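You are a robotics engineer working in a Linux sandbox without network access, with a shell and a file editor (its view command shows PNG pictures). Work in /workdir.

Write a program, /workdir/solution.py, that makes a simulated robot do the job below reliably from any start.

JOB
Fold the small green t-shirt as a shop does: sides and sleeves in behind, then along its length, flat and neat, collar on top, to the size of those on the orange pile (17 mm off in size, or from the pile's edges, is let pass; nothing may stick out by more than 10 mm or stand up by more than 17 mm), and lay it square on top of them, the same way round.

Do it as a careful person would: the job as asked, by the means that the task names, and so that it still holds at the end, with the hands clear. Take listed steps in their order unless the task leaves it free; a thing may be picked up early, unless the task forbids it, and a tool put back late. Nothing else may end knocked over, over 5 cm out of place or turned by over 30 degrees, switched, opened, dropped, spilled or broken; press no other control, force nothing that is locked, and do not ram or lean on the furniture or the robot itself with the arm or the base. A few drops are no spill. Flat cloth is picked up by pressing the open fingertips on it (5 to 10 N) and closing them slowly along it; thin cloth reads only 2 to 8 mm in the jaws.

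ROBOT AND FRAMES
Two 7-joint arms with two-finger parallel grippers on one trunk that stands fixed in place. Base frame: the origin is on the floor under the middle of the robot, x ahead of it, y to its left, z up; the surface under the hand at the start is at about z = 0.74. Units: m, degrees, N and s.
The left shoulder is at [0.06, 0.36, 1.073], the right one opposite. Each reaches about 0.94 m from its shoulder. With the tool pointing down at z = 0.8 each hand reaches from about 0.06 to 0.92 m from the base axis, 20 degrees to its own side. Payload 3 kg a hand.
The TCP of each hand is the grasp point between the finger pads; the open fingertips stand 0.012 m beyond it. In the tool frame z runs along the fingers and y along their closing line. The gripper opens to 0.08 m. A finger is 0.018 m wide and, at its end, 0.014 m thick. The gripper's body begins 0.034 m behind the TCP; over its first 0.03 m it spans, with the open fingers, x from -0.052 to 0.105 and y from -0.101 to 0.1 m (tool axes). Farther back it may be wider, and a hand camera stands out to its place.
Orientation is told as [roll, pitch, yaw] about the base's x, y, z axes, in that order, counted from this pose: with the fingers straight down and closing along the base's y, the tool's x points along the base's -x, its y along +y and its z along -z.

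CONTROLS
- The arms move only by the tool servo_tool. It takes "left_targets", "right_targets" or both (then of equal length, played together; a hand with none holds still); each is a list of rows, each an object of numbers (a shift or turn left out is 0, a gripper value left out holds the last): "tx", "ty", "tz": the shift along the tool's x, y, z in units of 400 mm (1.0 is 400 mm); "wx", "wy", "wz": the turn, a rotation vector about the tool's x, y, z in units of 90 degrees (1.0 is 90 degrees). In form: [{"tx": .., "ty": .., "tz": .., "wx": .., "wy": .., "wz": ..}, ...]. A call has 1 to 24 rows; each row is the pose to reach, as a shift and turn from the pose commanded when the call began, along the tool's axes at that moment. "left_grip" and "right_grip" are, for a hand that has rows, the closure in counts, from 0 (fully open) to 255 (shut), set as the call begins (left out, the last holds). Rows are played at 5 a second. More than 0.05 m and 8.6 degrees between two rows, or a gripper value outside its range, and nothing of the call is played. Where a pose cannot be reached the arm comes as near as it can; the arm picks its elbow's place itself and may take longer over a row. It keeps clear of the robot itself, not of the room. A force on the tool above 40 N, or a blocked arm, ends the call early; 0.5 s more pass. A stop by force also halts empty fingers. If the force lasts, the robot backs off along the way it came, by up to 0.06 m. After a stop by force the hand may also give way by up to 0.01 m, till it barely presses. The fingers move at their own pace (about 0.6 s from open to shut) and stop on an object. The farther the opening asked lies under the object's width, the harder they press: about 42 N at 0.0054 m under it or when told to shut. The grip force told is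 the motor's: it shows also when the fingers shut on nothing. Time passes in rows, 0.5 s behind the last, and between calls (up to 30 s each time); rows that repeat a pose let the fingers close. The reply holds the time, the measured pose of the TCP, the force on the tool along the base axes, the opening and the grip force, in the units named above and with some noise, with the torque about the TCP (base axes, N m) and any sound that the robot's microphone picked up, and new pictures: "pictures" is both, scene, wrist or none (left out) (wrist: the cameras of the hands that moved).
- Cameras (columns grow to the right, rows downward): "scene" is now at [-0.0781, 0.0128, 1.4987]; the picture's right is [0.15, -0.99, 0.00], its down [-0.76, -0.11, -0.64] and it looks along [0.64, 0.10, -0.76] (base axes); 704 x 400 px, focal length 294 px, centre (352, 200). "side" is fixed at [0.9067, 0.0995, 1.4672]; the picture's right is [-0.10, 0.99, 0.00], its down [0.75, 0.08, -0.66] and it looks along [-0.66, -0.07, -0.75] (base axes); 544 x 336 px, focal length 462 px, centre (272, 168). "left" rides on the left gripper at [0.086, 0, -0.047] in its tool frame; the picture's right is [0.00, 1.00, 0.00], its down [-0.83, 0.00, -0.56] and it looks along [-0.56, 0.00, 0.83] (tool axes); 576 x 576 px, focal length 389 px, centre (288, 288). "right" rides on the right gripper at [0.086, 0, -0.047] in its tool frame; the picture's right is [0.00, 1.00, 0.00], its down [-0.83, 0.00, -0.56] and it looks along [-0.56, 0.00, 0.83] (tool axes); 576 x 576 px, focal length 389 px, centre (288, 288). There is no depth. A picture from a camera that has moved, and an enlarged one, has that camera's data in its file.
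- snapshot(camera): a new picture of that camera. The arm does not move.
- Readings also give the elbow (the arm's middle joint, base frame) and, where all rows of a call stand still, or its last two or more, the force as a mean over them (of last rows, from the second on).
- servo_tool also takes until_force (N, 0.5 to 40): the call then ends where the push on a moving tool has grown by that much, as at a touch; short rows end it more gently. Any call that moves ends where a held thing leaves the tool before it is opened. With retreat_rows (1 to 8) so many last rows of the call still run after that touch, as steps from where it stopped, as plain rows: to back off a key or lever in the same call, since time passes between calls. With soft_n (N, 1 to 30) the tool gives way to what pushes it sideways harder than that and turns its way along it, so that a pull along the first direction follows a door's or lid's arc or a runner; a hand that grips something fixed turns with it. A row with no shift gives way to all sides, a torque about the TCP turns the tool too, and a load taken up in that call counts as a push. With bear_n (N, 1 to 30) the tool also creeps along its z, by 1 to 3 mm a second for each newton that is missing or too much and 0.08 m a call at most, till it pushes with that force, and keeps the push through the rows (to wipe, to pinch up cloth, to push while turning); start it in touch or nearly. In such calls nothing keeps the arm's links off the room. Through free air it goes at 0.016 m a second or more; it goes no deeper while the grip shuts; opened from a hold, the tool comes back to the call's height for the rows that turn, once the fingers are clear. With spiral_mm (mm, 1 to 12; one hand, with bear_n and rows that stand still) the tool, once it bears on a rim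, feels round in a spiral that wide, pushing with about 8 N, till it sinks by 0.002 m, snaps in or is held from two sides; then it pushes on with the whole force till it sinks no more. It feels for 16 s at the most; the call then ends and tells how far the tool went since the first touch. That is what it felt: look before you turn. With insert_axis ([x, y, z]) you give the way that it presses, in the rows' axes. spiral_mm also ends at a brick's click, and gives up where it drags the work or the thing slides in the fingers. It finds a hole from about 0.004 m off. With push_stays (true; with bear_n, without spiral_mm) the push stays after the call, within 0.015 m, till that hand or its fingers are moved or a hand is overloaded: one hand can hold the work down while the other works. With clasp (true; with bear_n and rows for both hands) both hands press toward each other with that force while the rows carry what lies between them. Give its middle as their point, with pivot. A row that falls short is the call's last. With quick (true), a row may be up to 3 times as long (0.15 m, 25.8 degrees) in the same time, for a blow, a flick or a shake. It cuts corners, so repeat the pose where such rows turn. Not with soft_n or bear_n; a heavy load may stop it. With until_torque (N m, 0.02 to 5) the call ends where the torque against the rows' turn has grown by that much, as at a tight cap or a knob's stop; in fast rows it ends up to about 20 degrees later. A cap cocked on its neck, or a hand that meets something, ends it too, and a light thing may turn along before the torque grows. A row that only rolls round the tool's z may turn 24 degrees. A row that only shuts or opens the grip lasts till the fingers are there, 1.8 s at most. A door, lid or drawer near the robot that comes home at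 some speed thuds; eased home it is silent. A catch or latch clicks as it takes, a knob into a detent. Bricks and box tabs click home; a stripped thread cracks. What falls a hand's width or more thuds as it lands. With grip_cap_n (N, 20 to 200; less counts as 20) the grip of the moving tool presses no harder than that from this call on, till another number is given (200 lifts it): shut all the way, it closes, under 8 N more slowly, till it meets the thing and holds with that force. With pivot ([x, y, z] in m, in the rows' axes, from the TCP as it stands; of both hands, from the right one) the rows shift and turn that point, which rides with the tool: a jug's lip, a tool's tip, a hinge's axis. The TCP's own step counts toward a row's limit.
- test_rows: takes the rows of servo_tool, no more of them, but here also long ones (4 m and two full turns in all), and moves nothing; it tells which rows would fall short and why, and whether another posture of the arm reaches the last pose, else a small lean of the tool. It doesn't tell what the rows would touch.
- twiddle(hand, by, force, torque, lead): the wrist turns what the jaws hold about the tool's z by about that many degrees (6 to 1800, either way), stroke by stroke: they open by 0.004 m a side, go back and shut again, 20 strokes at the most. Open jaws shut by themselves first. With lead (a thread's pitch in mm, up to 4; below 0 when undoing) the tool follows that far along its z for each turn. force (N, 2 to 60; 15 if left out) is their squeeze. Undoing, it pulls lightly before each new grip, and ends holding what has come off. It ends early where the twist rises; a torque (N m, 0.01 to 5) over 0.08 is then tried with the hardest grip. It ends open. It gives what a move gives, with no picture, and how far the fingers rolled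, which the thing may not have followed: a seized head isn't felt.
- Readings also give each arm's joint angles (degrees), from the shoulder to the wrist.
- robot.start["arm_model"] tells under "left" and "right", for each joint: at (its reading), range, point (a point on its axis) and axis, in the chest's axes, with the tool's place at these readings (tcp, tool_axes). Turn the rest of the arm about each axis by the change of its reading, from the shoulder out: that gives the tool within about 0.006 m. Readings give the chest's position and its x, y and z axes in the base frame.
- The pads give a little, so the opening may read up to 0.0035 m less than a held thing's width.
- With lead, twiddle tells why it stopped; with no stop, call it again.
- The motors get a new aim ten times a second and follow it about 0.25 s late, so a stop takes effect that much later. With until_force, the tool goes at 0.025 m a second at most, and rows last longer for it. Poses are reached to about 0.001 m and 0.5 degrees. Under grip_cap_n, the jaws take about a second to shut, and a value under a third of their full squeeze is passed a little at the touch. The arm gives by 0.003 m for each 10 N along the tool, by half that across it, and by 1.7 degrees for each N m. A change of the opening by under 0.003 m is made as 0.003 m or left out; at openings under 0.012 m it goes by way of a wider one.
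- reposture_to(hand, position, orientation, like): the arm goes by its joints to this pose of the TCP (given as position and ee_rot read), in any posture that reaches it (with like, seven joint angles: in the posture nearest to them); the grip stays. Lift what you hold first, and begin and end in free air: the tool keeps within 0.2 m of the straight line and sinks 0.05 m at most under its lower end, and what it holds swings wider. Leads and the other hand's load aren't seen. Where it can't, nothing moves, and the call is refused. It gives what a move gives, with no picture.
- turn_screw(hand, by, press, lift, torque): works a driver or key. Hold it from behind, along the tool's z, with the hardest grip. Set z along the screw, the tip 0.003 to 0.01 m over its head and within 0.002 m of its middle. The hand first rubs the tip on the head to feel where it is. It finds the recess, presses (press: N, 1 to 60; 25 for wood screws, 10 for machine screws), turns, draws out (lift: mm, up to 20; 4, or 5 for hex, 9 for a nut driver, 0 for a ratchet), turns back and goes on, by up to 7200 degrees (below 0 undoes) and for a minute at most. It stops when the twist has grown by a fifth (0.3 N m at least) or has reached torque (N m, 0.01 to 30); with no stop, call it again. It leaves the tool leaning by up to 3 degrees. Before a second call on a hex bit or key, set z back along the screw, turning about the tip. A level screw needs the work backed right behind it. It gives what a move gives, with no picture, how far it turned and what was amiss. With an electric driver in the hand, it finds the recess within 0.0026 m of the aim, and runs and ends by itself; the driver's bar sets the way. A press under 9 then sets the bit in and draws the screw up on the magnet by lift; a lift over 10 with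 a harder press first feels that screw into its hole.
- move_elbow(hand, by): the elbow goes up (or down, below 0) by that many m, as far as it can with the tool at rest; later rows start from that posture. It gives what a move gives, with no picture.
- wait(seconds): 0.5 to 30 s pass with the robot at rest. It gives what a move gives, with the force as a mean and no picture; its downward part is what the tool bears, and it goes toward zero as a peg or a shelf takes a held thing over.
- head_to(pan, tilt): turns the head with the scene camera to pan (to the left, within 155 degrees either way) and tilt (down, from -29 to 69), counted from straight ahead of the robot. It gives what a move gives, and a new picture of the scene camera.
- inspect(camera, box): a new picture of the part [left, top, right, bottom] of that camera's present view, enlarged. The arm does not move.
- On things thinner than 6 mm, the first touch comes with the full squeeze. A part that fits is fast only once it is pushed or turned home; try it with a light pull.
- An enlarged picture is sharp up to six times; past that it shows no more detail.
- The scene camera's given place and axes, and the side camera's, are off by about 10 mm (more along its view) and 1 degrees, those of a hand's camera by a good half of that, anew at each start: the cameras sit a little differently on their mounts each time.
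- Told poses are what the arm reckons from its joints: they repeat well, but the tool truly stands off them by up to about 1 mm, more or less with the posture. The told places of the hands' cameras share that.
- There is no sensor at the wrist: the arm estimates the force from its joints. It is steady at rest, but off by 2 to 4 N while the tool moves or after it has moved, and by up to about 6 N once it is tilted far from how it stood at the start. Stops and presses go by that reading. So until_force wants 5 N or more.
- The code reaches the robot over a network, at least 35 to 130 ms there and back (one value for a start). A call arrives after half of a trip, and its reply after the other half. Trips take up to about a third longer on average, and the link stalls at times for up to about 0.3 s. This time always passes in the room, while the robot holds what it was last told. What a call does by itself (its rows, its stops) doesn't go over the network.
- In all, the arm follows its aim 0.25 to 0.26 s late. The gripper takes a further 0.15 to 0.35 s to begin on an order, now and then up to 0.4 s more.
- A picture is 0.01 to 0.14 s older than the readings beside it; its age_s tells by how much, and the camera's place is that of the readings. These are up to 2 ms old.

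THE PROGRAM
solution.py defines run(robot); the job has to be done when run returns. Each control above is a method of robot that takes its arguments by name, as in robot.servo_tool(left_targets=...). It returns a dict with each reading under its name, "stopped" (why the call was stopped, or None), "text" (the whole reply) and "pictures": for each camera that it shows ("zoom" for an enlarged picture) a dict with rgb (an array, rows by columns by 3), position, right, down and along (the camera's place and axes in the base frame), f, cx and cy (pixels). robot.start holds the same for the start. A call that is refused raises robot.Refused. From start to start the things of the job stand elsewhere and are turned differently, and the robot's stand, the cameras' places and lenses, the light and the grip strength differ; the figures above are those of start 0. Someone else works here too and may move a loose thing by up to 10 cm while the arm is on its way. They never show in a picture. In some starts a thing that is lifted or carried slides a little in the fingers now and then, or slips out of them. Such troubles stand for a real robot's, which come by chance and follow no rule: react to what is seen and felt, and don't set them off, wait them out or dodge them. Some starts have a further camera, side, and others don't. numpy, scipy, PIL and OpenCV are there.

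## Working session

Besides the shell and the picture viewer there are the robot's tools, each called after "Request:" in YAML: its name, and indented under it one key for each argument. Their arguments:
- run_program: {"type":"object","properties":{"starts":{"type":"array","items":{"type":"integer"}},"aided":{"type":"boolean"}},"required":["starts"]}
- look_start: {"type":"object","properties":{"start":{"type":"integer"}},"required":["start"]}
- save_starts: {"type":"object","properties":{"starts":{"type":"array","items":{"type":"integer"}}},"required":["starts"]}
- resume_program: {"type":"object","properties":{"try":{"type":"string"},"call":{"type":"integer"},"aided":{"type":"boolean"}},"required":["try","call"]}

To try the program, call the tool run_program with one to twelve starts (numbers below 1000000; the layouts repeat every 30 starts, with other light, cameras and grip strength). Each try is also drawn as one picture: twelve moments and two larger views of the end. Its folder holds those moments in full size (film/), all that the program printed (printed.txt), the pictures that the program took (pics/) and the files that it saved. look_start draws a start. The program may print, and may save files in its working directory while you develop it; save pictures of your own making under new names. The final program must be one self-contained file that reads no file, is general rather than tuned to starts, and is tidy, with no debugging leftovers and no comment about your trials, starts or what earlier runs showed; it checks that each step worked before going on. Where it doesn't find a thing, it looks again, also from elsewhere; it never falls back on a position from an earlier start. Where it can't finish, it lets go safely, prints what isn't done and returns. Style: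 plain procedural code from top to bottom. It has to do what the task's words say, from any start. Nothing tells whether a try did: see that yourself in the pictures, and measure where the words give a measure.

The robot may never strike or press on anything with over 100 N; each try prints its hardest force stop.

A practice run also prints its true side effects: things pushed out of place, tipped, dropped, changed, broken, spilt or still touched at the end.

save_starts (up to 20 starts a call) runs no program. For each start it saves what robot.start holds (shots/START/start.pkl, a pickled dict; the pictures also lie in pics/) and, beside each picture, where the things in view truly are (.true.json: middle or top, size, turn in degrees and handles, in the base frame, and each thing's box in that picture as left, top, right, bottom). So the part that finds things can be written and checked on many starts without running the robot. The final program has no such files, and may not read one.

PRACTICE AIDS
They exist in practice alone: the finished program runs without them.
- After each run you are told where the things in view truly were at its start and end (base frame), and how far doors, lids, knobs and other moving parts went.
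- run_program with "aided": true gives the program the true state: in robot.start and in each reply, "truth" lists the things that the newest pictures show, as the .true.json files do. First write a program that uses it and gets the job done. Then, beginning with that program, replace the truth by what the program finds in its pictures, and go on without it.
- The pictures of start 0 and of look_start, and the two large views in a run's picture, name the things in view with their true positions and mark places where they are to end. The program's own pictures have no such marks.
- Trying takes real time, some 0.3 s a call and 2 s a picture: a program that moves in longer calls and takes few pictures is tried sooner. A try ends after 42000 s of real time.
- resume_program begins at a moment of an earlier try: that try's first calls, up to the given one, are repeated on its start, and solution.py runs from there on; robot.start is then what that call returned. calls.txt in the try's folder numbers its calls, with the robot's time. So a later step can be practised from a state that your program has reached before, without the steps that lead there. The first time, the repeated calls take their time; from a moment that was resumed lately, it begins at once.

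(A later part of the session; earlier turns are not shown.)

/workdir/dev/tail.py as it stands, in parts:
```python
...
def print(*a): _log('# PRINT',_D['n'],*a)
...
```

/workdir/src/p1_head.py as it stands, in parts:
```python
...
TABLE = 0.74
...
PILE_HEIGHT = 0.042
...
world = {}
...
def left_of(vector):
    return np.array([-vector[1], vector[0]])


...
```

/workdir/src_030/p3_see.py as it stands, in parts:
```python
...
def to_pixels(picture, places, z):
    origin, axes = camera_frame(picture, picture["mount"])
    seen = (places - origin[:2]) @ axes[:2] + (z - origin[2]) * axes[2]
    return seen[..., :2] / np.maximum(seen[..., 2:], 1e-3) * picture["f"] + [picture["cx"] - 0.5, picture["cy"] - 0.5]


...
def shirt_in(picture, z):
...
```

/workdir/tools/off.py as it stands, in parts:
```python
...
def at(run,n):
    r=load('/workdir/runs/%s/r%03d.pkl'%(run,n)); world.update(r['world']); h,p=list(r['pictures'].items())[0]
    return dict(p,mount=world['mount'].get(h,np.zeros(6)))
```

Request:
run_program:
  starts: [464,494,524,554,386,416,240,243,246,250,251,259]
  aided: true

```text
start 464: the program ran to its end; ended at 803 s after 399 calls; force stops 0; side effects: none; picture: runs/031_start464/film.png
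truly, at the start (base frame, m): small green t-shirt middle [0.703, 0.077, 0.766], its own corners (two of the hem, then the upper outer ends) [[0.717, 0.064, 0.741], [0.709, 0.13, 0.741], [0.703, 0.172, 0.745], [0.734, -0.016, 0.741]], the middle of its top edge [0.749, 0.183, 0.741], 24% lying open; folded orange t-shirt middle [0.8, -0.365, 0.771], turned -104.0 degrees; folded orange t-shirt middle [0.81, -0.365, 0.75], turned -107.0 degrees
truly, at the end (base frame, m): small green t-shirt middle [0.742, 0.009, 0.745], its own corners (two of the hem, then the upper outer ends) [[0.549, 0.167, 0.744], [0.541, -0.08, 0.751], [0.844, -0.175, 0.762], [0.882, 0.219, 0.751]], the middle of its top edge [0.927, -0.021, 0.742], 88% lying open; folded orange t-shirt middle [0.8, -0.365, 0.771], turned -104.0 degrees; folded orange t-shirt middle [0.81, -0.365, 0.75], turned -107.0 degrees

start 494: the program ran to its end; ended at 809 s after 387 calls; force stops 0; side effects: none; picture: runs/031_start494/film.png
truly, at the start (base frame, m): small green t-shirt middle [0.703, 0.078, 0.766], its own corners (two of the hem, then the upper outer ends) [[0.717, 0.064, 0.741], [0.709, 0.131, 0.741], [0.703, 0.173, 0.745], [0.734, -0.016, 0.741]], the middle of its top edge [0.749, 0.183, 0.741], 24% lying open; folded orange t-shirt middle [0.8, -0.365, 0.771], turned -104.0 degrees; folded orange t-shirt middle [0.81, -0.365, 0.75], turned -107.0 degrees
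truly, at the end (base frame, m): small green t-shirt middle [0.6, 0.065, 0.75], its own corners (two of the hem, then the upper outer ends) [[0.786, 0.219, 0.759], [0.766, -0.079, 0.742], [0.595, -0.093, 0.755], [0.548, 0.23, 0.741]], the middle of its top edge [0.534, 0.059, 0.747], 61% lying open; folded orange t-shirt middle [0.8, -0.365, 0.771], turned -104.0 degrees; folded orange t-shirt middle [0.81, -0.365, 0.75], turned -107.0 degrees

start 524: the program ran to its end; ended at 852 s after 423 calls; force stops 0; side effects: none; picture: runs/031_start524/film.png
truly, at the start (base frame, m): small green t-shirt middle [0.703, 0.078, 0.766], its own corners (two of the hem, then the upper outer ends) [[0.717, 0.064, 0.741], [0.709, 0.131, 0.741], [0.703, 0.173, 0.745], [0.734, -0.016, 0.741]], the middle of its top edge [0.749, 0.183, 0.741], 24% lying open; folded orange t-shirt middle [0.8, -0.365, 0.771], turned -104.0 degrees; folded orange t-shirt middle [0.81, -0.365, 0.75], turned -107.0 degrees
truly, at the end (base frame, m): small green t-shirt middle [0.63, 0.027, 0.747], its own corners (two of the hem, then the upper outer ends) [[0.742, 0.193, 0.742], [0.585, 0.263, 0.748], [0.763, -0.013, 0.742], [0.751, -0.113, 0.751]], the middle of its top edge [0.569, -0.178, 0.742], 54% lying open; folded orange t-shirt middle [0.834, -0.358, 0.771], turned -85.0 degrees; folded orange t-shirt middle [0.848, -0.338, 0.75], turned -86.0 degrees

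start 554: the program ran to its end; ended at 416 s after 207 calls; force stops 0; side effects: none; picture: runs/031_start554/film.png
truly, at the start (base frame, m): small green t-shirt middle [0.703, 0.078, 0.766], its own corners (two of the hem, then the upper outer ends) [[0.717, 0.064, 0.741], [0.709, 0.131, 0.741], [0.703, 0.173, 0.745], [0.734, -0.016, 0.741]], the middle of its top edge [0.749, 0.183, 0.741], 24% lying open; folded orange t-shirt middle [0.8, -0.365, 0.771], turned -104.0 degrees
truly, at the end (base frame, m): small green t-shirt middle [0.813, -0.378, 0.794], its own corners (two of the hem, then the upper outer ends) [[0.912, -0.362, 0.785], [0.916, -0.435, 0.788], [0.861, -0.326, 0.796], [0.806, -0.399, 0.786]], the middle of its top edge [0.929, -0.383, 0.784], 27% lying open

start 386: the program ran to its end; ended at 838 s after 405 calls; force stops 0; side effects: none; picture: runs/031_start386/film.png
truly, at the start (base frame, m): small green t-shirt middle [0.702, -0.003, 0.766], its own corners (two of the hem, then the upper outer ends) [[0.721, -0.007, 0.741], [0.679, 0.046, 0.741], [0.653, 0.078, 0.745], [0.778, -0.066, 0.741]], the middle of its top edge [0.686, 0.111, 0.741], 24% lying open; folded orange t-shirt middle [0.713, -0.23, 0.771], turned -110.0 degrees; folded orange t-shirt middle [0.723, -0.227, 0.75], turned -113.0 degrees
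truly, at the end (base frame, m): small green t-shirt middle [0.688, 0.138, 0.746], its own corners (two of the hem, then the upper outer ends) [[0.486, -0.004, 0.742], [0.458, 0.279, 0.746], [0.81, 0.334, 0.744], [0.762, -0.03, 0.741]], the middle of its top edge [0.877, 0.136, 0.742], 89% lying open; folded orange t-shirt middle [0.728, -0.24, 0.771], turned -97.0 degrees; folded orange t-shirt middle [0.744, -0.23, 0.75], turned -96.0 degrees

start 416: the program ran to its end; ended at 459 s after 230 calls; force stops 0; side effects: none; picture: runs/031_start416/film.png
truly, at the start (base frame, m): small green t-shirt middle [0.702, -0.003, 0.766], its own corners (two of the hem, then the upper outer ends) [[0.721, -0.007, 0.741], [0.679, 0.046, 0.741], [0.653, 0.078, 0.745], [0.778, -0.066, 0.741]], the middle of its top edge [0.686, 0.111, 0.741], 24% lying open; folded orange t-shirt middle [0.713, -0.23, 0.771], turned -110.0 degrees; folded orange t-shirt middle [0.723, -0.227, 0.75], turned -113.0 degrees
truly, at the end (base frame, m): small green t-shirt middle [0.707, -0.221, 0.794], its own corners (two of the hem, then the upper outer ends) [[0.808, -0.203, 0.789], [0.794, -0.269, 0.794], [0.744, -0.174, 0.798], [0.73, -0.275, 0.791]], the middle of its top edge [0.813, -0.252, 0.784], 27% lying open

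start 240: the program ran to its end; ended at 443 s after 235 calls; force stops 0; side effects: none; picture: runs/031_start240/film.png
truly, at the start (base frame, m): small green t-shirt middle [0.542, 0.079, 0.766], its own corners (two of the hem, then the upper outer ends) [[0.559, 0.072, 0.741], [0.529, 0.131, 0.741], [0.51, 0.169, 0.745], [0.603, 0.002, 0.741]], the middle of its top edge [0.549, 0.194, 0.741], 24% lying open; folded orange t-shirt middle [0.535, -0.307, 0.771], turned -101.0 degrees; folded orange t-shirt middle [0.545, -0.309, 0.75], turned -103.0 degrees
truly, at the end (base frame, m): small green t-shirt middle [0.518, -0.309, 0.794], its own corners (two of the hem, then the upper outer ends) [[0.609, -0.288, 0.785], [0.604, -0.354, 0.784], [0.553, -0.27, 0.798], [0.536, -0.352, 0.792]], the middle of its top edge [0.633, -0.341, 0.783], 27% lying open; folded orange t-shirt middle [0.535, -0.307, 0.771], turned -101.0 degrees; folded orange t-shirt middle [0.545, -0.309, 0.75], turned -103.0 degrees

start 243: the program ran to its end; ended at 390 s after 210 calls; force stops 0; side effects: none; picture: runs/031_start243/film.png
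truly, at the start (base frame, m): small green t-shirt middle [0.55, -0.066, 0.766], its own corners (two of the hem, then the upper outer ends) [[0.569, -0.067, 0.741], [0.522, -0.02, 0.741], [0.491, 0.009, 0.745], [0.633, -0.12, 0.741]], the middle of its top edge [0.521, 0.046, 0.741], 24% lying open; folded orange t-shirt middle [0.487, -0.376, 0.771], turned -113.0 degrees; folded orange t-shirt middle [0.496, -0.372, 0.75], turned -115.0 degrees
truly, at the end (base frame, m): small green t-shirt middle [0.465, -0.374, 0.793], its own corners (two of the hem, then the upper outer ends) [[0.571, -0.389, 0.786], [0.545, -0.444, 0.786], [0.512, -0.338, 0.795], [0.469, -0.436, 0.791]], the middle of its top edge [0.561, -0.432, 0.784], 27% lying open; folded orange t-shirt middle [0.477, -0.378, 0.771], turned -113.0 degrees; folded orange t-shirt middle [0.487, -0.374, 0.75], turned -115.0 degrees

start 246: the program ran to its end; ended at 423 s after 232 calls; force stops 0; side effects: none; picture: runs/031_start246/film.png
truly, at the start (base frame, m): small green t-shirt middle [0.697, -0.148, 0.766], its own corners (two of the hem, then the upper outer ends) [[0.713, -0.158, 0.741], [0.691, -0.095, 0.741], [0.676, -0.055, 0.745], [0.748, -0.233, 0.741]], the middle of its top edge [0.718, -0.035, 0.741], 24% lying open; folded orange t-shirt middle [0.702, -0.458, 0.771], turned -100.0 degrees; folded orange t-shirt middle [0.712, -0.461, 0.75], turned -103.0 degrees
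truly, at the end (base frame, m): small green t-shirt middle [0.695, -0.457, 0.795], its own corners (two of the hem, then the upper outer ends) [[0.779, -0.467, 0.793], [0.747, -0.509, 0.795], [0.757, -0.415, 0.796], [0.702, -0.496, 0.798]], the middle of its top edge [0.806, -0.486, 0.783], 26% lying open; folded orange t-shirt middle [0.708, -0.46, 0.771], turned -104.0 degrees; folded orange t-shirt middle [0.719, -0.461, 0.75], turned -106.0 degrees

start 250: the program ran to its end; ended at 751 s after 391 calls; force stops 1, the hardest at 55 N; side effects: none; picture: runs/031_start250/film.png
truly, at the start (base frame, m): small green t-shirt middle [0.714, -0.056, 0.766], its own corners (two of the hem, then the upper outer ends) [[0.733, -0.06, 0.741], [0.692, -0.007, 0.741], [0.665, 0.026, 0.745], [0.789, -0.12, 0.741]], the middle of its top edge [0.699, 0.058, 0.741], 24% lying open; folded orange t-shirt middle [0.615, -0.415, 0.771], turned -101.0 degrees; folded orange t-shirt middle [0.625, -0.416, 0.75], turned -104.0 degrees
truly, at the end (base frame, m): small green t-shirt middle [0.603, -0.41, 0.794], its own corners (two of the hem, then the upper outer ends) [[0.679, -0.422, 0.79], [0.677, -0.471, 0.791], [0.622, -0.403, 0.797], [0.621, -0.431, 0.789]], the middle of its top edge [0.714, -0.45, 0.783], 28% lying open; folded orange t-shirt middle [0.61, -0.415, 0.771], turned -106.0 degrees; folded orange t-shirt middle [0.621, -0.415, 0.75], turned -107.0 degrees

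start 251: the program ran to its end; ended at 302 s after 160 calls; force stops 0; side effects: none; picture: runs/031_start251/film.png
truly, at the start (base frame, m): small green t-shirt middle [0.633, 0.043, 0.766], its own corners (two of the hem, then the upper outer ends) [[0.65, 0.036, 0.741], [0.618, 0.094, 0.741], [0.597, 0.131, 0.745], [0.697, -0.032, 0.741]], the middle of its top edge [0.636, 0.158, 0.741], 24% lying open; folded orange t-shirt middle [0.622, -0.247, 0.771], turned -94.0 degrees; folded orange t-shirt middle [0.632, -0.248, 0.75], turned -96.0 degrees
truly, at the end (base frame, m): small green t-shirt middle [0.604, -0.244, 0.794], its own corners (two of the hem, then the upper outer ends) [[0.691, -0.193, 0.784], [0.68, -0.278, 0.785], [0.668, -0.212, 0.793], [0.629, -0.284, 0.8]], the middle of its top edge [0.722, -0.25, 0.783], 29% lying open; folded orange t-shirt middle [0.622, -0.247, 0.771], turned -94.0 degrees

start 259: the program ran to its end; ended at 413 s after 210 calls; force stops 0; side effects: none; picture: runs/031_start259/film.png
truly, at the start (base frame, m): small green t-shirt middle [0.704, -0.02, 0.766], its own corners (two of the hem, then the upper outer ends) [[0.722, -0.025, 0.741], [0.682, 0.029, 0.741], [0.657, 0.063, 0.745], [0.777, -0.086, 0.741]], the middle of its top edge [0.691, 0.094, 0.741], 24% lying open; folded orange t-shirt middle [0.738, -0.345, 0.771], turned -105.0 degrees; folded orange t-shirt middle [0.748, -0.345, 0.75], turned -107.0 degrees
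truly, at the end (base frame, m): small green t-shirt middle [0.717, -0.351, 0.794], its own corners (two of the hem, then the upper outer ends) [[0.794, -0.356, 0.785], [0.795, -0.427, 0.787], [0.781, -0.335, 0.801], [0.73, -0.413, 0.791]], the middle of its top edge [0.821, -0.4, 0.783], 27% lying open
```

```bash
cd /workdir && python tools/att.py '031_*' | cut -c1-400
```

```text
240:
   A1@32 -esF <95 S: the cloth caught on a finger.>hsFhb strip[182,175,173,169,153] p[216,183] p[213,184] p[213,184] p[225,191] p[233,187] ends[[3,1],[7,-7]] LAID@226[7,1,7] z32 p[232,187]
243:
   A1@34 -esFhb strip[172,170,166,164,149] p[216,175] p[215,175] > p[216,175] p[221,185] p[223,184] ends[[2,2],[9,-2]] LAID@189[9,1,7] z31 > p[219,184]
246:
   A1@34 -eshb strip[172,170,166,158,143] <136 Trying again: miss.> strip[172,170,166,157,145] p[214,172] p[217,173] > p[216,172] p[222,181] p[229,178] ends[[2,0],[0,-5]] LAID@215[5,0,6] z31 > p[231,178]
250:
   A1@32 -ehb strip[175,174,174,163,151] p[220,182] p[218,183] > p[218,183] p[222,189] p[225,188] ends[[1,1],[-3,3]] LAID@180[3,30,6] z30 <180 GIVEUP sticks out by 30 mm.> >
   A2@210 -F <221 S: miss.>-FeFhb strip[181,178,173,158,148] <302 Trying again: a move was stopped: stopped in row 1 (left hand): the force on the tool passed its limit at 55 N (the readings are from after the stop); the commanded pose is now the measured one.> strip[181,178,174,159,145] p[214,182] p[213,184] > p[214,184] p[227,192] p[230,190] ends[[-2,10],[2,3]] LAID@374[10,0,8] z33 > p[230,191]
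251:
   A1@32 -eh strip[184,182,181,176,162] p[220,186] p[216,188] p[217,187] p[228,200] p[231,200] ends[[7,4],[5,8]] LAID@151[13,0,6] z30 p[231,201]
259:
   A1@34 -eshb strip[174,174,170,162,150] p[214,181] p[213,181] > p[213,181] p[219,187] p[222,183] ends[[-6,8],[14,-6]] LAID@193[14,1,6] z33 > p[223,185]
386:
   A1@34 -eshb <104 S: a sleeve lies out of reach.>- strip[183,180,172,165,149] p[213,196] p[212,193] > p[213,194] p[221,206] p[224,206] ends[[-6,5],[11,7]] LAID@211[19,1,11] z36 <211 GIVEUP is off the pile's size or edges by 19 mm.> >
   A2@240 -F <249 S: miss.>-FeFehFeFshFt EXC
416:
   A1@34 -esFhhbb strip[174,175,171,164,152] p[218,176] p[216,178] > p[217,178] p[220,187] p[224,186] ends[[1,1],[9,-1]] LAID@211[9,0,6] z30 > p[224,186]
464:
   A1@34 -eshh <105 S: a sleeve lies out of reach.>-shb strip[180,189,178,157,146] <179 GIVEUP is off the pile's width with its sides folded in by 20 mm.>
   A2@188 -eeeF <248 S: an edge of is not where it was expected.>sFeFshF <323 S: a hand fell short of its place.>-F <339 S: a hand fell short of its place.>-Fes EXC
494:
   A1@34 -eshbb strip[175,182,190,184,172] <144 GIVEUP is off the pile's width with its sides folded in by 19 mm.>
   A2@153 -eehFsFhF <244 S: a move was stopped: stopped in row 21 (left hand): the arm was blocked (arm near the other arm); the commanded pose is now the measured one.>-F <260 S: a hand fell short of its place.>-FeFshF <329 S: a move was stopped: stopped in row 22 (left hand): the arm was blocked (arm near the other arm); the commanded pose is now the measured one.>tF <345 S: a hand fell short of
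524:
   A1@34 -ehhbb strip[165,162,159,153,145] p[202,169] p[203,172] > p[204,172] p[217,193] p[216,191] ends[[-14,7],[20,-9]] LAID@203[20,8,9] z35 <203 GIVEUP is off the pile's size or edges by 20 mm.> >
   A2@235 -FeeFshF <332 S: a move was stopped: stopped in row 20 (left hand): the arm was blocked (arm near the other arm); the commanded pose is now the measured one.>-F <346 S: a move was stopped: stopped in row 20 (left hand): the arm was blocked (arm near the other arm); the commanded pose is now the measured one.>-Fee EXC
554:
   A1@34 -ehb strip[168,178,170,160,147] p[217,187] p[215,187] > p[214,188] p[239,188] p[237,188] ends[[-7,14],[10,0]] LAID@185[14,0,9] z35 > p[237,188]
```

```bash
cd /workdir && grep -n "STOP" runs/031_start250/log.txt | grep -v "until\|touch" | cut -c1-330 | head -20
```

```text
175:[51] t=69.5 w=479 carry<carry_pair<pull_taut<hold_by_tip_and_tail l:[0.6353,0.2789,1.099][0.,-0.,-15] F[-0.,-4,0.] w0.0032 r:[0.6351,-0.1788,1.101][-0.,-0.,0.] F[-0.,4,-1] w0.0029 STOP stopped in row 13 (right hand): the force on the tool changed by as much as was asked; the commanded
649:[191] t=351.1 w=2551 pinch<take_to_middle<clear_the_pile<persist l:[0.4002,0.5204,1.05][-0.,0.,-60] F[-1,0.,-1] w0.04 r:[0.5377,-0.2387,0.8026][-0.,0.,0.] F[-1,-1,3] w0.04 STOP stopped in row 7 (right hand): the force on the tool changed by as much as was asked; the commanded 
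737:[216] t=404.7 w=2933 pinch<hold_by_tip_and_tail<shake_out<spread_out l:[0.4002,0.5208,1.052][0.,0.,-60] F[-1,0.,-0.] w0.04 r:[0.6133,0.0319,0.7685][0.,-0.,-18] F[-1,-2,4] w0.04 STOP stopped in row 6 (right hand): the force on the tool changed by as much as was asked; the commanded 
827:[243] t=456.4 w=3364 carry<carry_pair<pull_taut<hold_by_tip_and_tail l:[0.6356,0.2776,1.099][0.,0.,3] F[-0.,-3,-0.] w0.0032 r:[0.6359,-0.178,1.1][0.,0.,-0.] F[-0.,2,-0.] w0.0043 STOP stopped in row 13 (right hand): the force on the tool changed by as much as was asked; the commanded
1025:[302] t=585.6 w=4026 stay<pinch<pinch_pair<fold_length l:[0.4647,0.1402,0.756][8,-16,-95] F[-1,1,0.] w0.0036 r:[0.4689,0.0212,0.7571][-8,-16,87] F[-0.,-1,1] w0.0061 STOP stopped in row 1 (left hand): the force on the tool passed its limit at 55 N (the readings are from 
```

```bash
cd /workdir && sed -n 1000,1040p runs/031_start250/log.txt | grep -v "^    T \|^    q" | cut -c1-360; python tools/alllaid.py /tmp/l31.png '031_*' 330 6 laid
```

```text
[295] t=570.2 w=3976 let_go<carry_side<fold_side<persist l:[0.4715,0.0645,0.8449][0.,-20,-1] F[0.,1,-1] w0.0202 r:[0.7541,0.0675,0.8511][8,-13,-2] F[-1,-1,1] w0.0198 
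[296] t=571.4 w=3977 stay<let_go<carry_side<fold_side l:[0.4716,0.0646,0.8448][0.,-20,-1] F[0.,0.,-1] w0.0 r:[0.7543,0.0675,0.8511][8,-13,-2] F[-1,-1,1] w0.0 
[297] t=575.1 w=3979 travel<look_down<search<find_shirt l:[0.5945,0.0495,1.173][-0.,34,-180] F[0.,1,0.] w0.0799 r:[0.4019,-0.5205,1.051][0.,0.,60] F[-1,-2,-1] w0.0796 
[298] t=575.1 w=3980 photograph<look_down<search<find_shirt<find_shirt 
# 298 strip [0.1808,0.1783,0.1734,0.158,0.1484] 0.4377 [-0.9977,0.0677]
[299] t=579.3 w=3983 travel<pinch<pinch_pair<fold_length l:[0.4637,0.1408,0.8107][8,-16,-95] F[-1,-0.,1] w0.0518 r:[0.4675,0.0206,0.8116][-8,-16,87] F[-0.,-2,-1] w0.0515 
[300] t=582.6 w=4001 pinch<pinch_pair<fold_length<persist l:[0.4637,0.1413,0.7595][8,-16,-95] F[1,-2,4] w0.0518 r:[0.4673,0.0196,0.7601][-9,-16,87] F[-0.,-0.,-0.] w0.0515 
[301] t=583.8 w=4010 stay<pinch<pinch_pair<fold_length l:[0.4639,0.1414,0.7592][8,-16,-95] F[-0.,-0.,7] w0.0518 r:[0.4676,0.0198,0.7597][-8,-16,87] F[-1,-4,6] w0.0515 
[302] t=585.6 w=4026 stay<pinch<pinch_pair<fold_length l:[0.4647,0.1402,0.756][8,-16,-95] F[-1,1,0.] w0.0036 r:[0.4689,0.0212,0.7571][-8,-16,87] F[-0.,-1,1] w0.0061 STOP stopped in row 1 (left hand): the force on the tool passed its limit at 55 N (the readings are from 
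    TXT stops so far: 1, the hardest at 55 N
    TXT stopped in row 1 (left hand): the force on the tool passed its limit at 55 N (the readings are from after the stop); the commanded pose is now the measured one
# PRINT 302 Trying again: a move was stopped: stopped in row 1 (left hand): the force on the tool passed its limit at 55 N (the readings are from after the stop); the commanded pose is now the measured one.
[303] t=586.8 w=4036 stay<let_go<put_down_and_clear<persist l:[0.4668,0.1402,0.7583][8,-16,-95] F[4,-1,6] w0.0392 r:[0.4702,0.021,0.7588][-9,-16,87] F[2,-2,2] w0.04 
    TXT stops so far: 1, the hardest at 55 N
[304] t=588.1 w=4042 let_go<put_down_and_clear<persist<fold_and_lay l:[0.4654,0.1401,0.8411][8,-16,-95] F[-1,1,0.] w0.0396 r:[0.4693,0.0208,0.8409][-8,-16,87] F[-1,-1,-1] w0.04 
    TXT stops so far: 1, the hardest at 55 N
[305] t=589.3 w=4043 stay<let_go<put_down_and_clear<persist l:[0.4652,0.1403,0.8411][8,-16,-95] F[-1,0.,0.] w0.0 r:[0.4688,0.0211,0.842][-8,-16,87] F[-0.,-1,0.] w0.0 
    TXT stops so far: 1, the hardest at 55 N
11
```

View /tmp/l31.png

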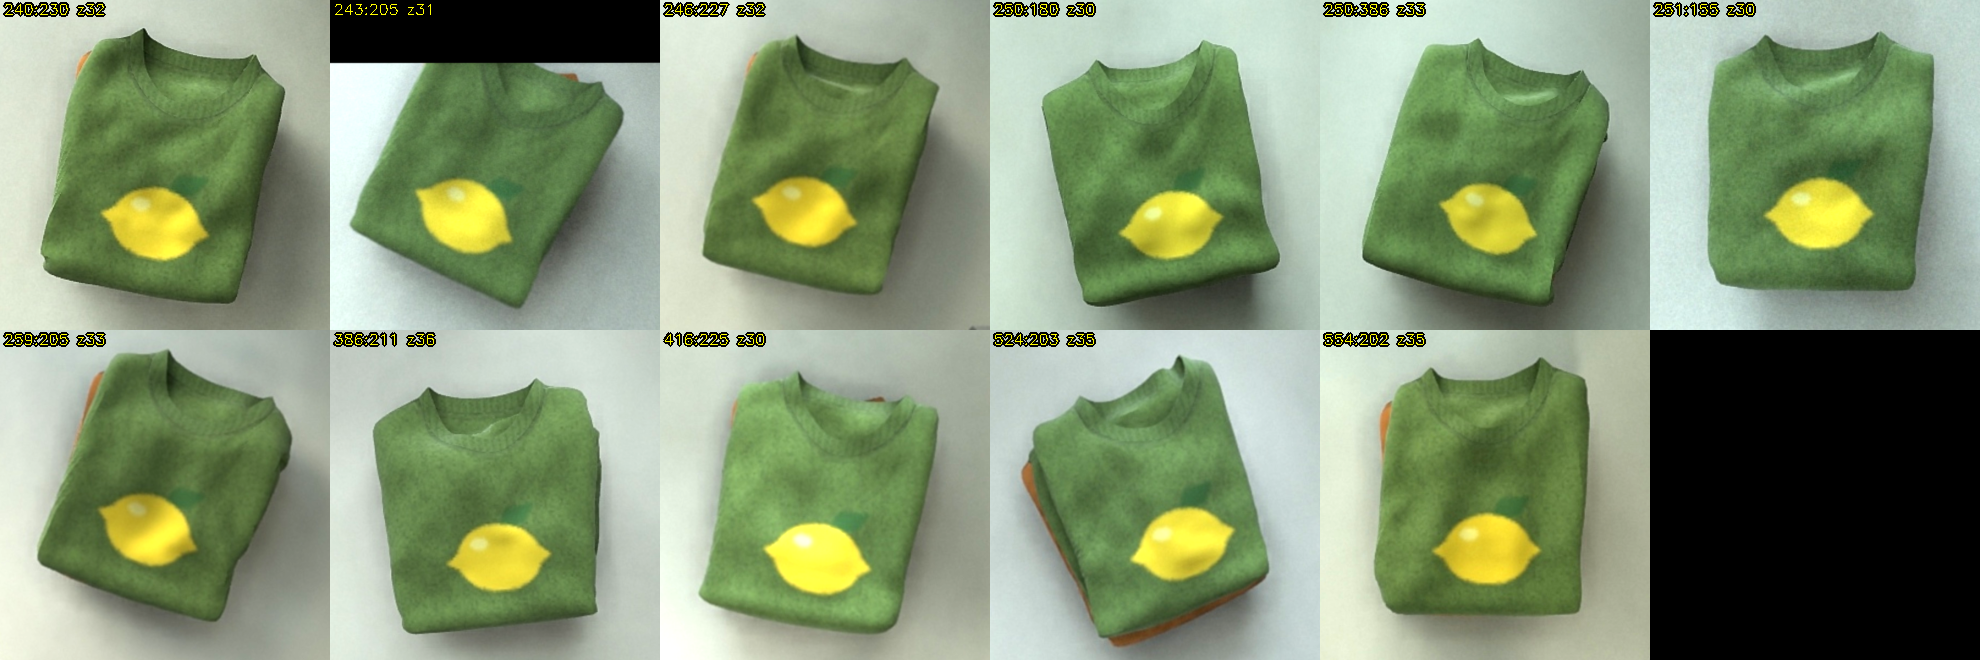

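```bash
cd /workdir && grep -H "STOP.*passed its limit" runs/0[12-3]*/log.txt | cut -c1-260 | sed 's/runs\///; s/\/log.txt//; s/STOP stopped in//; s/the force on the tool passed its limit//' | tail -20; python tools/att.py '02[5-9]_*' | grep -o "LAID@[0-9]*\[[0-9,]*\]" | wc -l;  python tools/att.py '0[23]*' | awk '/^[0-9]+:/{s=$1} /sticks out/{print s, $0}' | grep -o "^[0-9]*:\|LAID@[0-9]*\[[0-9,]*\]" | paste -s
```

```text
016_start21:[37] t=61.2 w=81 slide_pile<return_pile<experiment<run l:[0.4,0.4699,1.05][-0.,0.,-60] F[2,-0.,-1] w0.0799 r:[0.6336,-0.2529,0.762][-1,30,98] F[-1,1,1] w0.0799  row 12 (right hand): 
020_start62:[178] t=345.8 w=1432 push<slide_pile<fetch_pile<fold_and_lay l:[0.4004,0.5199,1.05][0.,-0.,-60] F[1,-2,-2] w0.0798 r:[0.6396,-0.3587,0.7646][0.,30,-98] F[-1,-1,-0.] w0.0795  row 21 (right hand): the force on the tool pas
020_start76:[206] t=419.6 w=1831 push<slide_pile<return_pile<fold_and_lay l:[0.3999,0.5203,1.05][0.,0.,-60] F[0.,-0.,2] w0.0799 r:[0.5211,-0.3084,0.7641][-0.,30,85] F[1,0.,1] w0.0799  row 11 (right hand): the force on the tool passe
020_start86:[187] t=358.4 w=1585 push<slide_pile<return_pile<fold_and_lay l:[0.7139,-0.0456,0.7646][-0.,30,89] F[0.,2,4] w0.08 r:[0.3982,-0.5195,1.05][-0.,0.,60] F[-0.,0.,-0.] w0.08  row 9 (left hand): the force on the tool passed i
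025_start152:[379] t=748.8 w=6196 pinch<hold_by_tip_and_tail<shake_out<spread_out l:[0.5416,-0.0169,0.8842][-2,-3,-21] F[-5,1,-1] w0.04 r:[0.51,-0.2101,0.9478][0.,1,-3] F[1,-2,-2] w0.0039  row 10 (right hand): the force on the tool 
025_start155:[169] t=306.3 w=2246 stay<pinch<pinch_pair<fold_length l:[0.3798,0.1153,0.7563][8,-16,-91] F[0.,-1,6] w0.0121 r:[0.3736,-0.0056,0.7573][-8,-16,92] F[1,-2,3] w0.0051  row 1 (right hand): the force on the tool passed its 
025_start158:[408] t=852.3 w=7332 stay<pinch<pinch_pair<fold_length l:[0.4284,0.1516,0.7548][7,-16,-97] F[-14,-1,2] w0.0259 r:[0.4328,0.0337,0.7575][-8,-16,84] F[-1,-0.,4] w0.0065  row 1 (left hand): the force on the tool passed its
025_start160:[110] t=186.5 w=1413 stay<pinch<pinch_pair<fold_length l:[0.4299,0.1184,0.7567][7,-16,-94] F[2,-1,3] w0.006 r:[0.4302,0.0044,0.7573][-8,-16,88] F[0.,2,3] w0.0042  row 1 (left hand): the force on the tool passed its limi
026_start205:[147] t=271.1 w=1699 stay<pinch<pinch_pair<fold_length l:[0.4789,0.1171,0.7572][8,-16,-91] F[0.,-1,2] w0.0064 r:[0.4836,-0.0016,0.7572][-9,-16,92] F[-0.,2,1] w0.0039  row 1 (left hand): the force on the tool passed its 
031_start250:[302] t=585.6 w=4026 stay<pinch<pinch_pair<fold_length l:[0.4647,0.1402,0.756][8,-16,-95] F[-1,1,0.] w0.0036 r:[0.4689,0.0212,0.7571][-8,-16,87] F[-0.,-1,1] w0.0061  row 1 (left hand): the force on the tool passed its l
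48
281:	LAID@202[9,21,6]	250:	LAID@180[3,30,6]
```

```bash
cd /workdir && cat tools/off.py; cat tools/alllaid.py; cat tools/looks.py; cat tools/raw.py
```

```text
# offline access to the program's functions with a logged world
import sys,glob,pickle,re; sys.path.insert(0,'/workdir/tools')
from sheet import load,ortho,mont
exec(''.join(open(f).read() for f in sorted(glob.glob('/workdir/src/p[1-9]_*.py'))))
def trace(*a): print(*[np.round(x,3) if isinstance(x,(float,np.ndarray)) else x for x in a])
def at(run,n):
    r=load('/workdir/runs/%s/r%03d.pkl'%(run,n)); world.update(r['world']); h,p=list(r['pictures'].items())[0]
    return dict(p,mount=world['mount'].get(h,np.zeros(6)))
# alllaid.py out pat width cols [first|all|last]: face-down packet and laid views for every laying
import sys;sys.path.insert(0,'/workdir/tools')
from sheet import *
out,pat,w,cols=sys.argv[1],sys.argv[2],int(sys.argv[3]),int(sys.argv[4]); kinds=(sys.argv[5] if len(sys.argv)>5 else 'down,laid').split(',')
sl=eval('slice(%s)'%sys.argv[6]) if len(sys.argv)>6 else slice(None)
items=[]
def view(d,n,mid,z,half=0.15):
    r=load(d+'/r%03d.pkl'%n); p=list(r['pictures'].values())[0]
    t=[t for t in r.get('truth') or [] if 'green' in t['name']]
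    if mid is None: mid=t[0]['centre'][:2] if t else (0.62,0.08)
    im=ortho(p,mid,half,600,z=z)[...,::-1]; im=np.clip(im*(215/max(np.percentile(im,85),50)),0,255).astype(np.uint8)
    return im,d.split('start')[1]+':%d'%n+(' z%d'%round(t[0]['top_z']*1000-(782 if z>0.78 else 740)) if t else '')
for d in sorted(sum([glob.glob('/workdir/runs/'+q) for q in pat.split(',')],[]),key=lambda s:int(re.findall(r'start(\d+)',s)[0])):
    cur={}; lay=False
    for l in open(d+'/log.txt'):
        w_=l.split()
        if 'lay_on_pile' in l and 'let_go' in l and not lay: lay=True; cur=dict(cur); items.append(cur)
        if len(w_)>3 and w_[0]=='#' and w_[2]=='strip': cur={'strip':(d,int(w_[1]),None,0.748,0.24)}; lay=False
        if len(w_)>3 and w_[0]=='#' and w_[2]=='packet':
            if lay: cur.setdefault('laid0',(d,int(w_[1]),eval(w_[3]),0.795)); cur['laid']=(d,int(w_[1]),eval(w_[3]),0.795)
            else: cur.setdefault('first',(d,int(w_[1]),eval(w_[3]),0.752)); cur['down']=(d,int(w_[1]),eval(w_[3]),0.752)
items=items[sl]; al=[]; blank=(np.zeros((8,8,3),np.uint8),'')
for i in range(0,len(items),cols):
    for k in kinds: al+=([view(*it[k]) if k in it else blank for it in items[i:i+cols]]+[blank]*cols)[:cols]
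cv2.imwrite(out,mont([a for a,b in al],cols,w,[b for a,b in al])); print(len(items))
# looks.py out pat cols width [slice] [half]: top views of the shirt looks only (one row per start)
import sys;sys.path.insert(0,'/workdir/tools')
from sheet import *
out,pat,cols,w=sys.argv[1],sys.argv[2],int(sys.argv[3]),int(sys.argv[4])
sl=eval('slice(%s)'%sys.argv[5]) if len(sys.argv)>5 else slice(None)
half=float(sys.argv[6]) if len(sys.argv)>6 else 0.29
ims=[];lab=[]
for d in sorted(sum([glob.glob('/workdir/runs/'+q) for q in pat.split(',')],[]),key=lambda s:int(re.findall(r'start(\d+)',s)[0])):
    row=[]; log=open(d+'/log.txt').read()
    for m in re.finditer(r'^# (\d+) (look|fold|strip|packet|laid)\b ?(\S*)',log,re.M):
        n=int(m.group(1)); f=d+'/r%03d.pkl'%n
        if row and row[-1][2]==n: continue
        try: r=load(f)
        except FileNotFoundError: continue
        p=list(r['pictures'].values())[0]
        t=[t for t in r.get('truth') or [] if 'green' in t['name']]
        z=0.746
        if t: mid=t[0]['centre'][:2]; z=t[0]['centre'][2]
        elif m.group(2) in('packet',): mid=eval(m.group(3))
        else: mid=(0.58,0.1)
        im=ortho(p,mid,half,z=z)[...,::-1]; im=np.clip(im*(185/max(np.percentile(im,80),50)),0,255).astype(np.uint8)
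        row.append((im,d.split('start')[1]+':%d %s'%(n,m.group(3)[:4] if m.group(2)=='look' else m.group(2))+(' z%.3f'%t[0]['top_z'] if t else ''),n))
    row=row[sl]
    while len(row)%cols and len(row)>1 and cols%len(row): row.append((np.zeros((8,8,3),np.uint8),'',0))
    ims+=[a[0] for a in row];lab+=[a[1] for a in row]
cv2.imwrite(out,mont(ims,cols,w,lab))
import sys,pickle,cv2,numpy as np
def get(run,n):
    r=pickle.load(open('/workdir/runs/%s/r%03d.pkl'%(run,n),'rb'))
    p=list(r['pictures'].values())[0]
    return cv2.imdecode(p['rgb'],1)
out=sys.argv[1]; ims=[]; c=int(sys.argv[2]); w=int(sys.argv[3])
for a in sys.argv[4:]:
    run,ns=a.split(':')
    for n in ns.split(','):
        im=cv2.resize(get(run,int(n)),(w,w),interpolation=cv2.INTER_AREA)
        im=cv2.convertScaleAbs(im,alpha=1.3,beta=0)
        cv2.putText(im,run[-3:]+'@'+n,(5,16),0,0.55,(0,0,255),2); ims.append(im)
while len(ims)%c: ims.append(np.zeros_like(ims[0]))
cv2.imwrite(out,np.vstack([np.hstack(ims[i:i+c]) for i in range(0,len(ims),c)]))
```

```bash
cd /workdir && grep -h "STOP.*passed its limit" runs/0[12-3]*/log.txt | grep -o "^\S* \S* \S* \S*\|limit at [0-9]* N" | paste - - | cut -d' ' -f4- ; for r in 025_start155:169 025_start158:408 025_start160:110 026_start205:147; do n=${r#*:}; grep -E "^\[($((n-2))|$((n-1))|$n|$((n+1)))\]" runs/${r%:*}/log.txt | cut -d' ' -f1,5- | cut -c1-170; done; grep -c "stay<pinch<pinch_pair<fold_length" runs/02[4-9]*/log.txt runs/03*/log.txt | awk -F: '{s+=$2} END {print s/2}'
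```

```text
slide_pile<return_pile<experiment<run	limit at 40 N
push<slide_pile<fetch_pile<fold_and_lay	limit at 40 N
push<slide_pile<return_pile<fold_and_lay	limit at 40 N
push<slide_pile<return_pile<fold_and_lay	limit at 40 N
pinch<hold_by_tip_and_tail<shake_out<spread_out	limit at 40 N
stay<pinch<pinch_pair<fold_length	limit at 40 N
stay<pinch<pinch_pair<fold_length	limit at 44 N
stay<pinch<pinch_pair<fold_length	limit at 55 N
stay<pinch<pinch_pair<fold_length	limit at 43 N
stay<pinch<pinch_pair<fold_length	limit at 55 N
[167] l:[0.3885,0.1177,0.7595][8,-16,-91] F[-1,-1,-0.] w0.0519 r:[0.3769,-0.0084,0.7612][-8,-16,92] F[1,1,0.] w0.0519 
[168] l:[0.3896,0.1153,0.7544][8,-16,-91] F[0.,-1,3] w0.0523 r:[0.3774,-0.0067,0.755][-8,-16,92] F[1,-0.,1] w0.0519 
[169] l:[0.3798,0.1153,0.7563][8,-16,-91] F[0.,-1,6] w0.0121 r:[0.3736,-0.0056,0.7573][-8,-16,92] F[1,-2,3] w0.0051 STOP stopped in row 1 (right hand): the force on the t
[170] l:[0.3803,0.1158,0.7574][9,-16,-91] F[-2,-2,-1] w0.0398 r:[0.3739,-0.0059,0.7574][-8,-16,92] F[1,-1,0.] w0.0398 
[406] l:[0.4413,0.152,0.7601][8,-16,-98] F[-2,-2,-1] w0.0518 r:[0.4308,0.0321,0.7603][-8,-16,84] F[-0.,-0.,1] w0.0526 
[407] l:[0.441,0.1504,0.7547][8,-16,-98] F[-3,-1,-0.] w0.0526 r:[0.4315,0.0337,0.7568][-8,-16,84] F[-1,-0.,2] w0.0526 
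[408] l:[0.4284,0.1516,0.7548][7,-16,-97] F[-14,-1,2] w0.0259 r:[0.4328,0.0337,0.7575][-8,-16,84] F[-1,-0.,4] w0.0065 STOP stopped in row 1 (left hand): the force on the 
[409] l:[0.4278,0.1521,0.7556][8,-16,-97] F[1,-3,1] w0.0396 r:[0.4327,0.0338,0.7563][-8,-16,84] F[-1,1,-0.] w0.0396 
[108] l:[0.4391,0.1204,0.7606][8,-16,-94] F[1,-1,0.] w0.0525 r:[0.4292,0.004,0.7598][-8,-16,88] F[-0.,0.,2] w0.0519 
[109] l:[0.4398,0.1185,0.7543][8,-16,-94] F[0.,0.,1] w0.0525 r:[0.4301,0.0045,0.7564][-8,-16,88] F[-0.,2,2] w0.0519 
[110] l:[0.4299,0.1184,0.7567][7,-16,-94] F[2,-1,3] w0.006 r:[0.4302,0.0044,0.7573][-8,-16,88] F[0.,2,3] w0.0042 STOP stopped in row 1 (left hand): the force on the tool 
[111] l:[0.429,0.1182,0.7552][7,-16,-94] F[1,-1,1] w0.0399 r:[0.4297,0.0046,0.7561][-8,-16,88] F[0.,2,1] w0.0396 
[145] l:[0.4777,0.118,0.7608][8,-16,-91] F[-0.,-1,1] w0.0521 r:[0.4814,-0.0039,0.7601][-8,-16,92] F[-1,1,0.] w0.0518 
[146] l:[0.4785,0.1172,0.7595][8,-16,-91] F[0.,1,7] w0.0518 r:[0.4814,-0.0036,0.7591][-8,-16,92] F[-2,-2,6] w0.0521 
[147] l:[0.4789,0.1171,0.7572][8,-16,-91] F[0.,-1,2] w0.0064 r:[0.4836,-0.0016,0.7572][-9,-16,92] F[-0.,2,1] w0.0039 STOP stopped in row 1 (left hand): the force on the t
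[148] l:[0.481,0.1175,0.7588][8,-16,-91] F[5,1,4] w0.0395 r:[0.4858,-0.0022,0.759][-9,-16,92] F[5,0.,6] w0.0392 
87
```

```bash
cd /workdir && cat > /tmp/so.py <<'E'
exec(open('/workdir/tools/off.py').read())
import sys
ims=[]
for run,n in (('031_start250',180),('030_start281',202),('031_start386',211),('031_start524',203)):
    p=at(run,n); s=shirt_in(p,TABLE+PILE_HEIGHT+0.012); s['way']=world['pile']['way']
    depths, picture = np.arange(0.001, 0.03, 0.0005), p
    normals = gaussian_filter1d(s["normals"], 4, axis=0, mode="wrap")
    pixels = to_pixels(picture, s["points"][:, None] - depths[:, None] * normals[:, None], s["z"])
    grey = map_coordinates(np.log(picture["rgb"].sum(axis=2) + 10.0), [pixels[..., 1], pixels[..., 0]], order=1)
    grey = gaussian_filter1d(gaussian_filter1d(grey, 1.5, axis=0, mode="wrap"), 1.5, axis=1)
    groove = grey_closing(grey, (1, 15), mode="nearest") - grey
    at_side = np.abs(normals @ left_of(s["way"])) > 0.85
    im=cv2.resize(p['rgb'][...,::-1],None,fx=2,fy=2,interpolation=cv2.INTER_CUBIC); im=cv2.convertScaleAbs(im,alpha=1.5)
    for i in np.flatnonzero((groove.max(1)>0.125)&at_side):
        q=pixels[i,groove[i].argmax()]*2; cv2.circle(im,(int(q[0]),int(q[1])),1,(0,0,255),-1); print(run,i,round(depths[groove[i].argmax()],4),round(groove[i].max(),3),end='; ') if run.endswith('250') else 0
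    c=(pixels[:,0].mean(0)*2).astype(int); ims.append(cv2.getRectSubPix(im,(640,640),(float(c[0]),float(c[1]))))
cv2.imwrite('/tmp/so.png',np.hstack(ims[:3]))
E
python /tmp/so.py
```

```text
031_start250 113 0.0295 0.129; 031_start250 114 0.0295 0.178; 031_start250 115 0.0295 0.214; 031_start250 116 0.0295 0.242; 031_start250 117 0.0295 0.263; 031_start250 118 0.0295 0.272; 031_start250 119 0.0295 0.262; 
```

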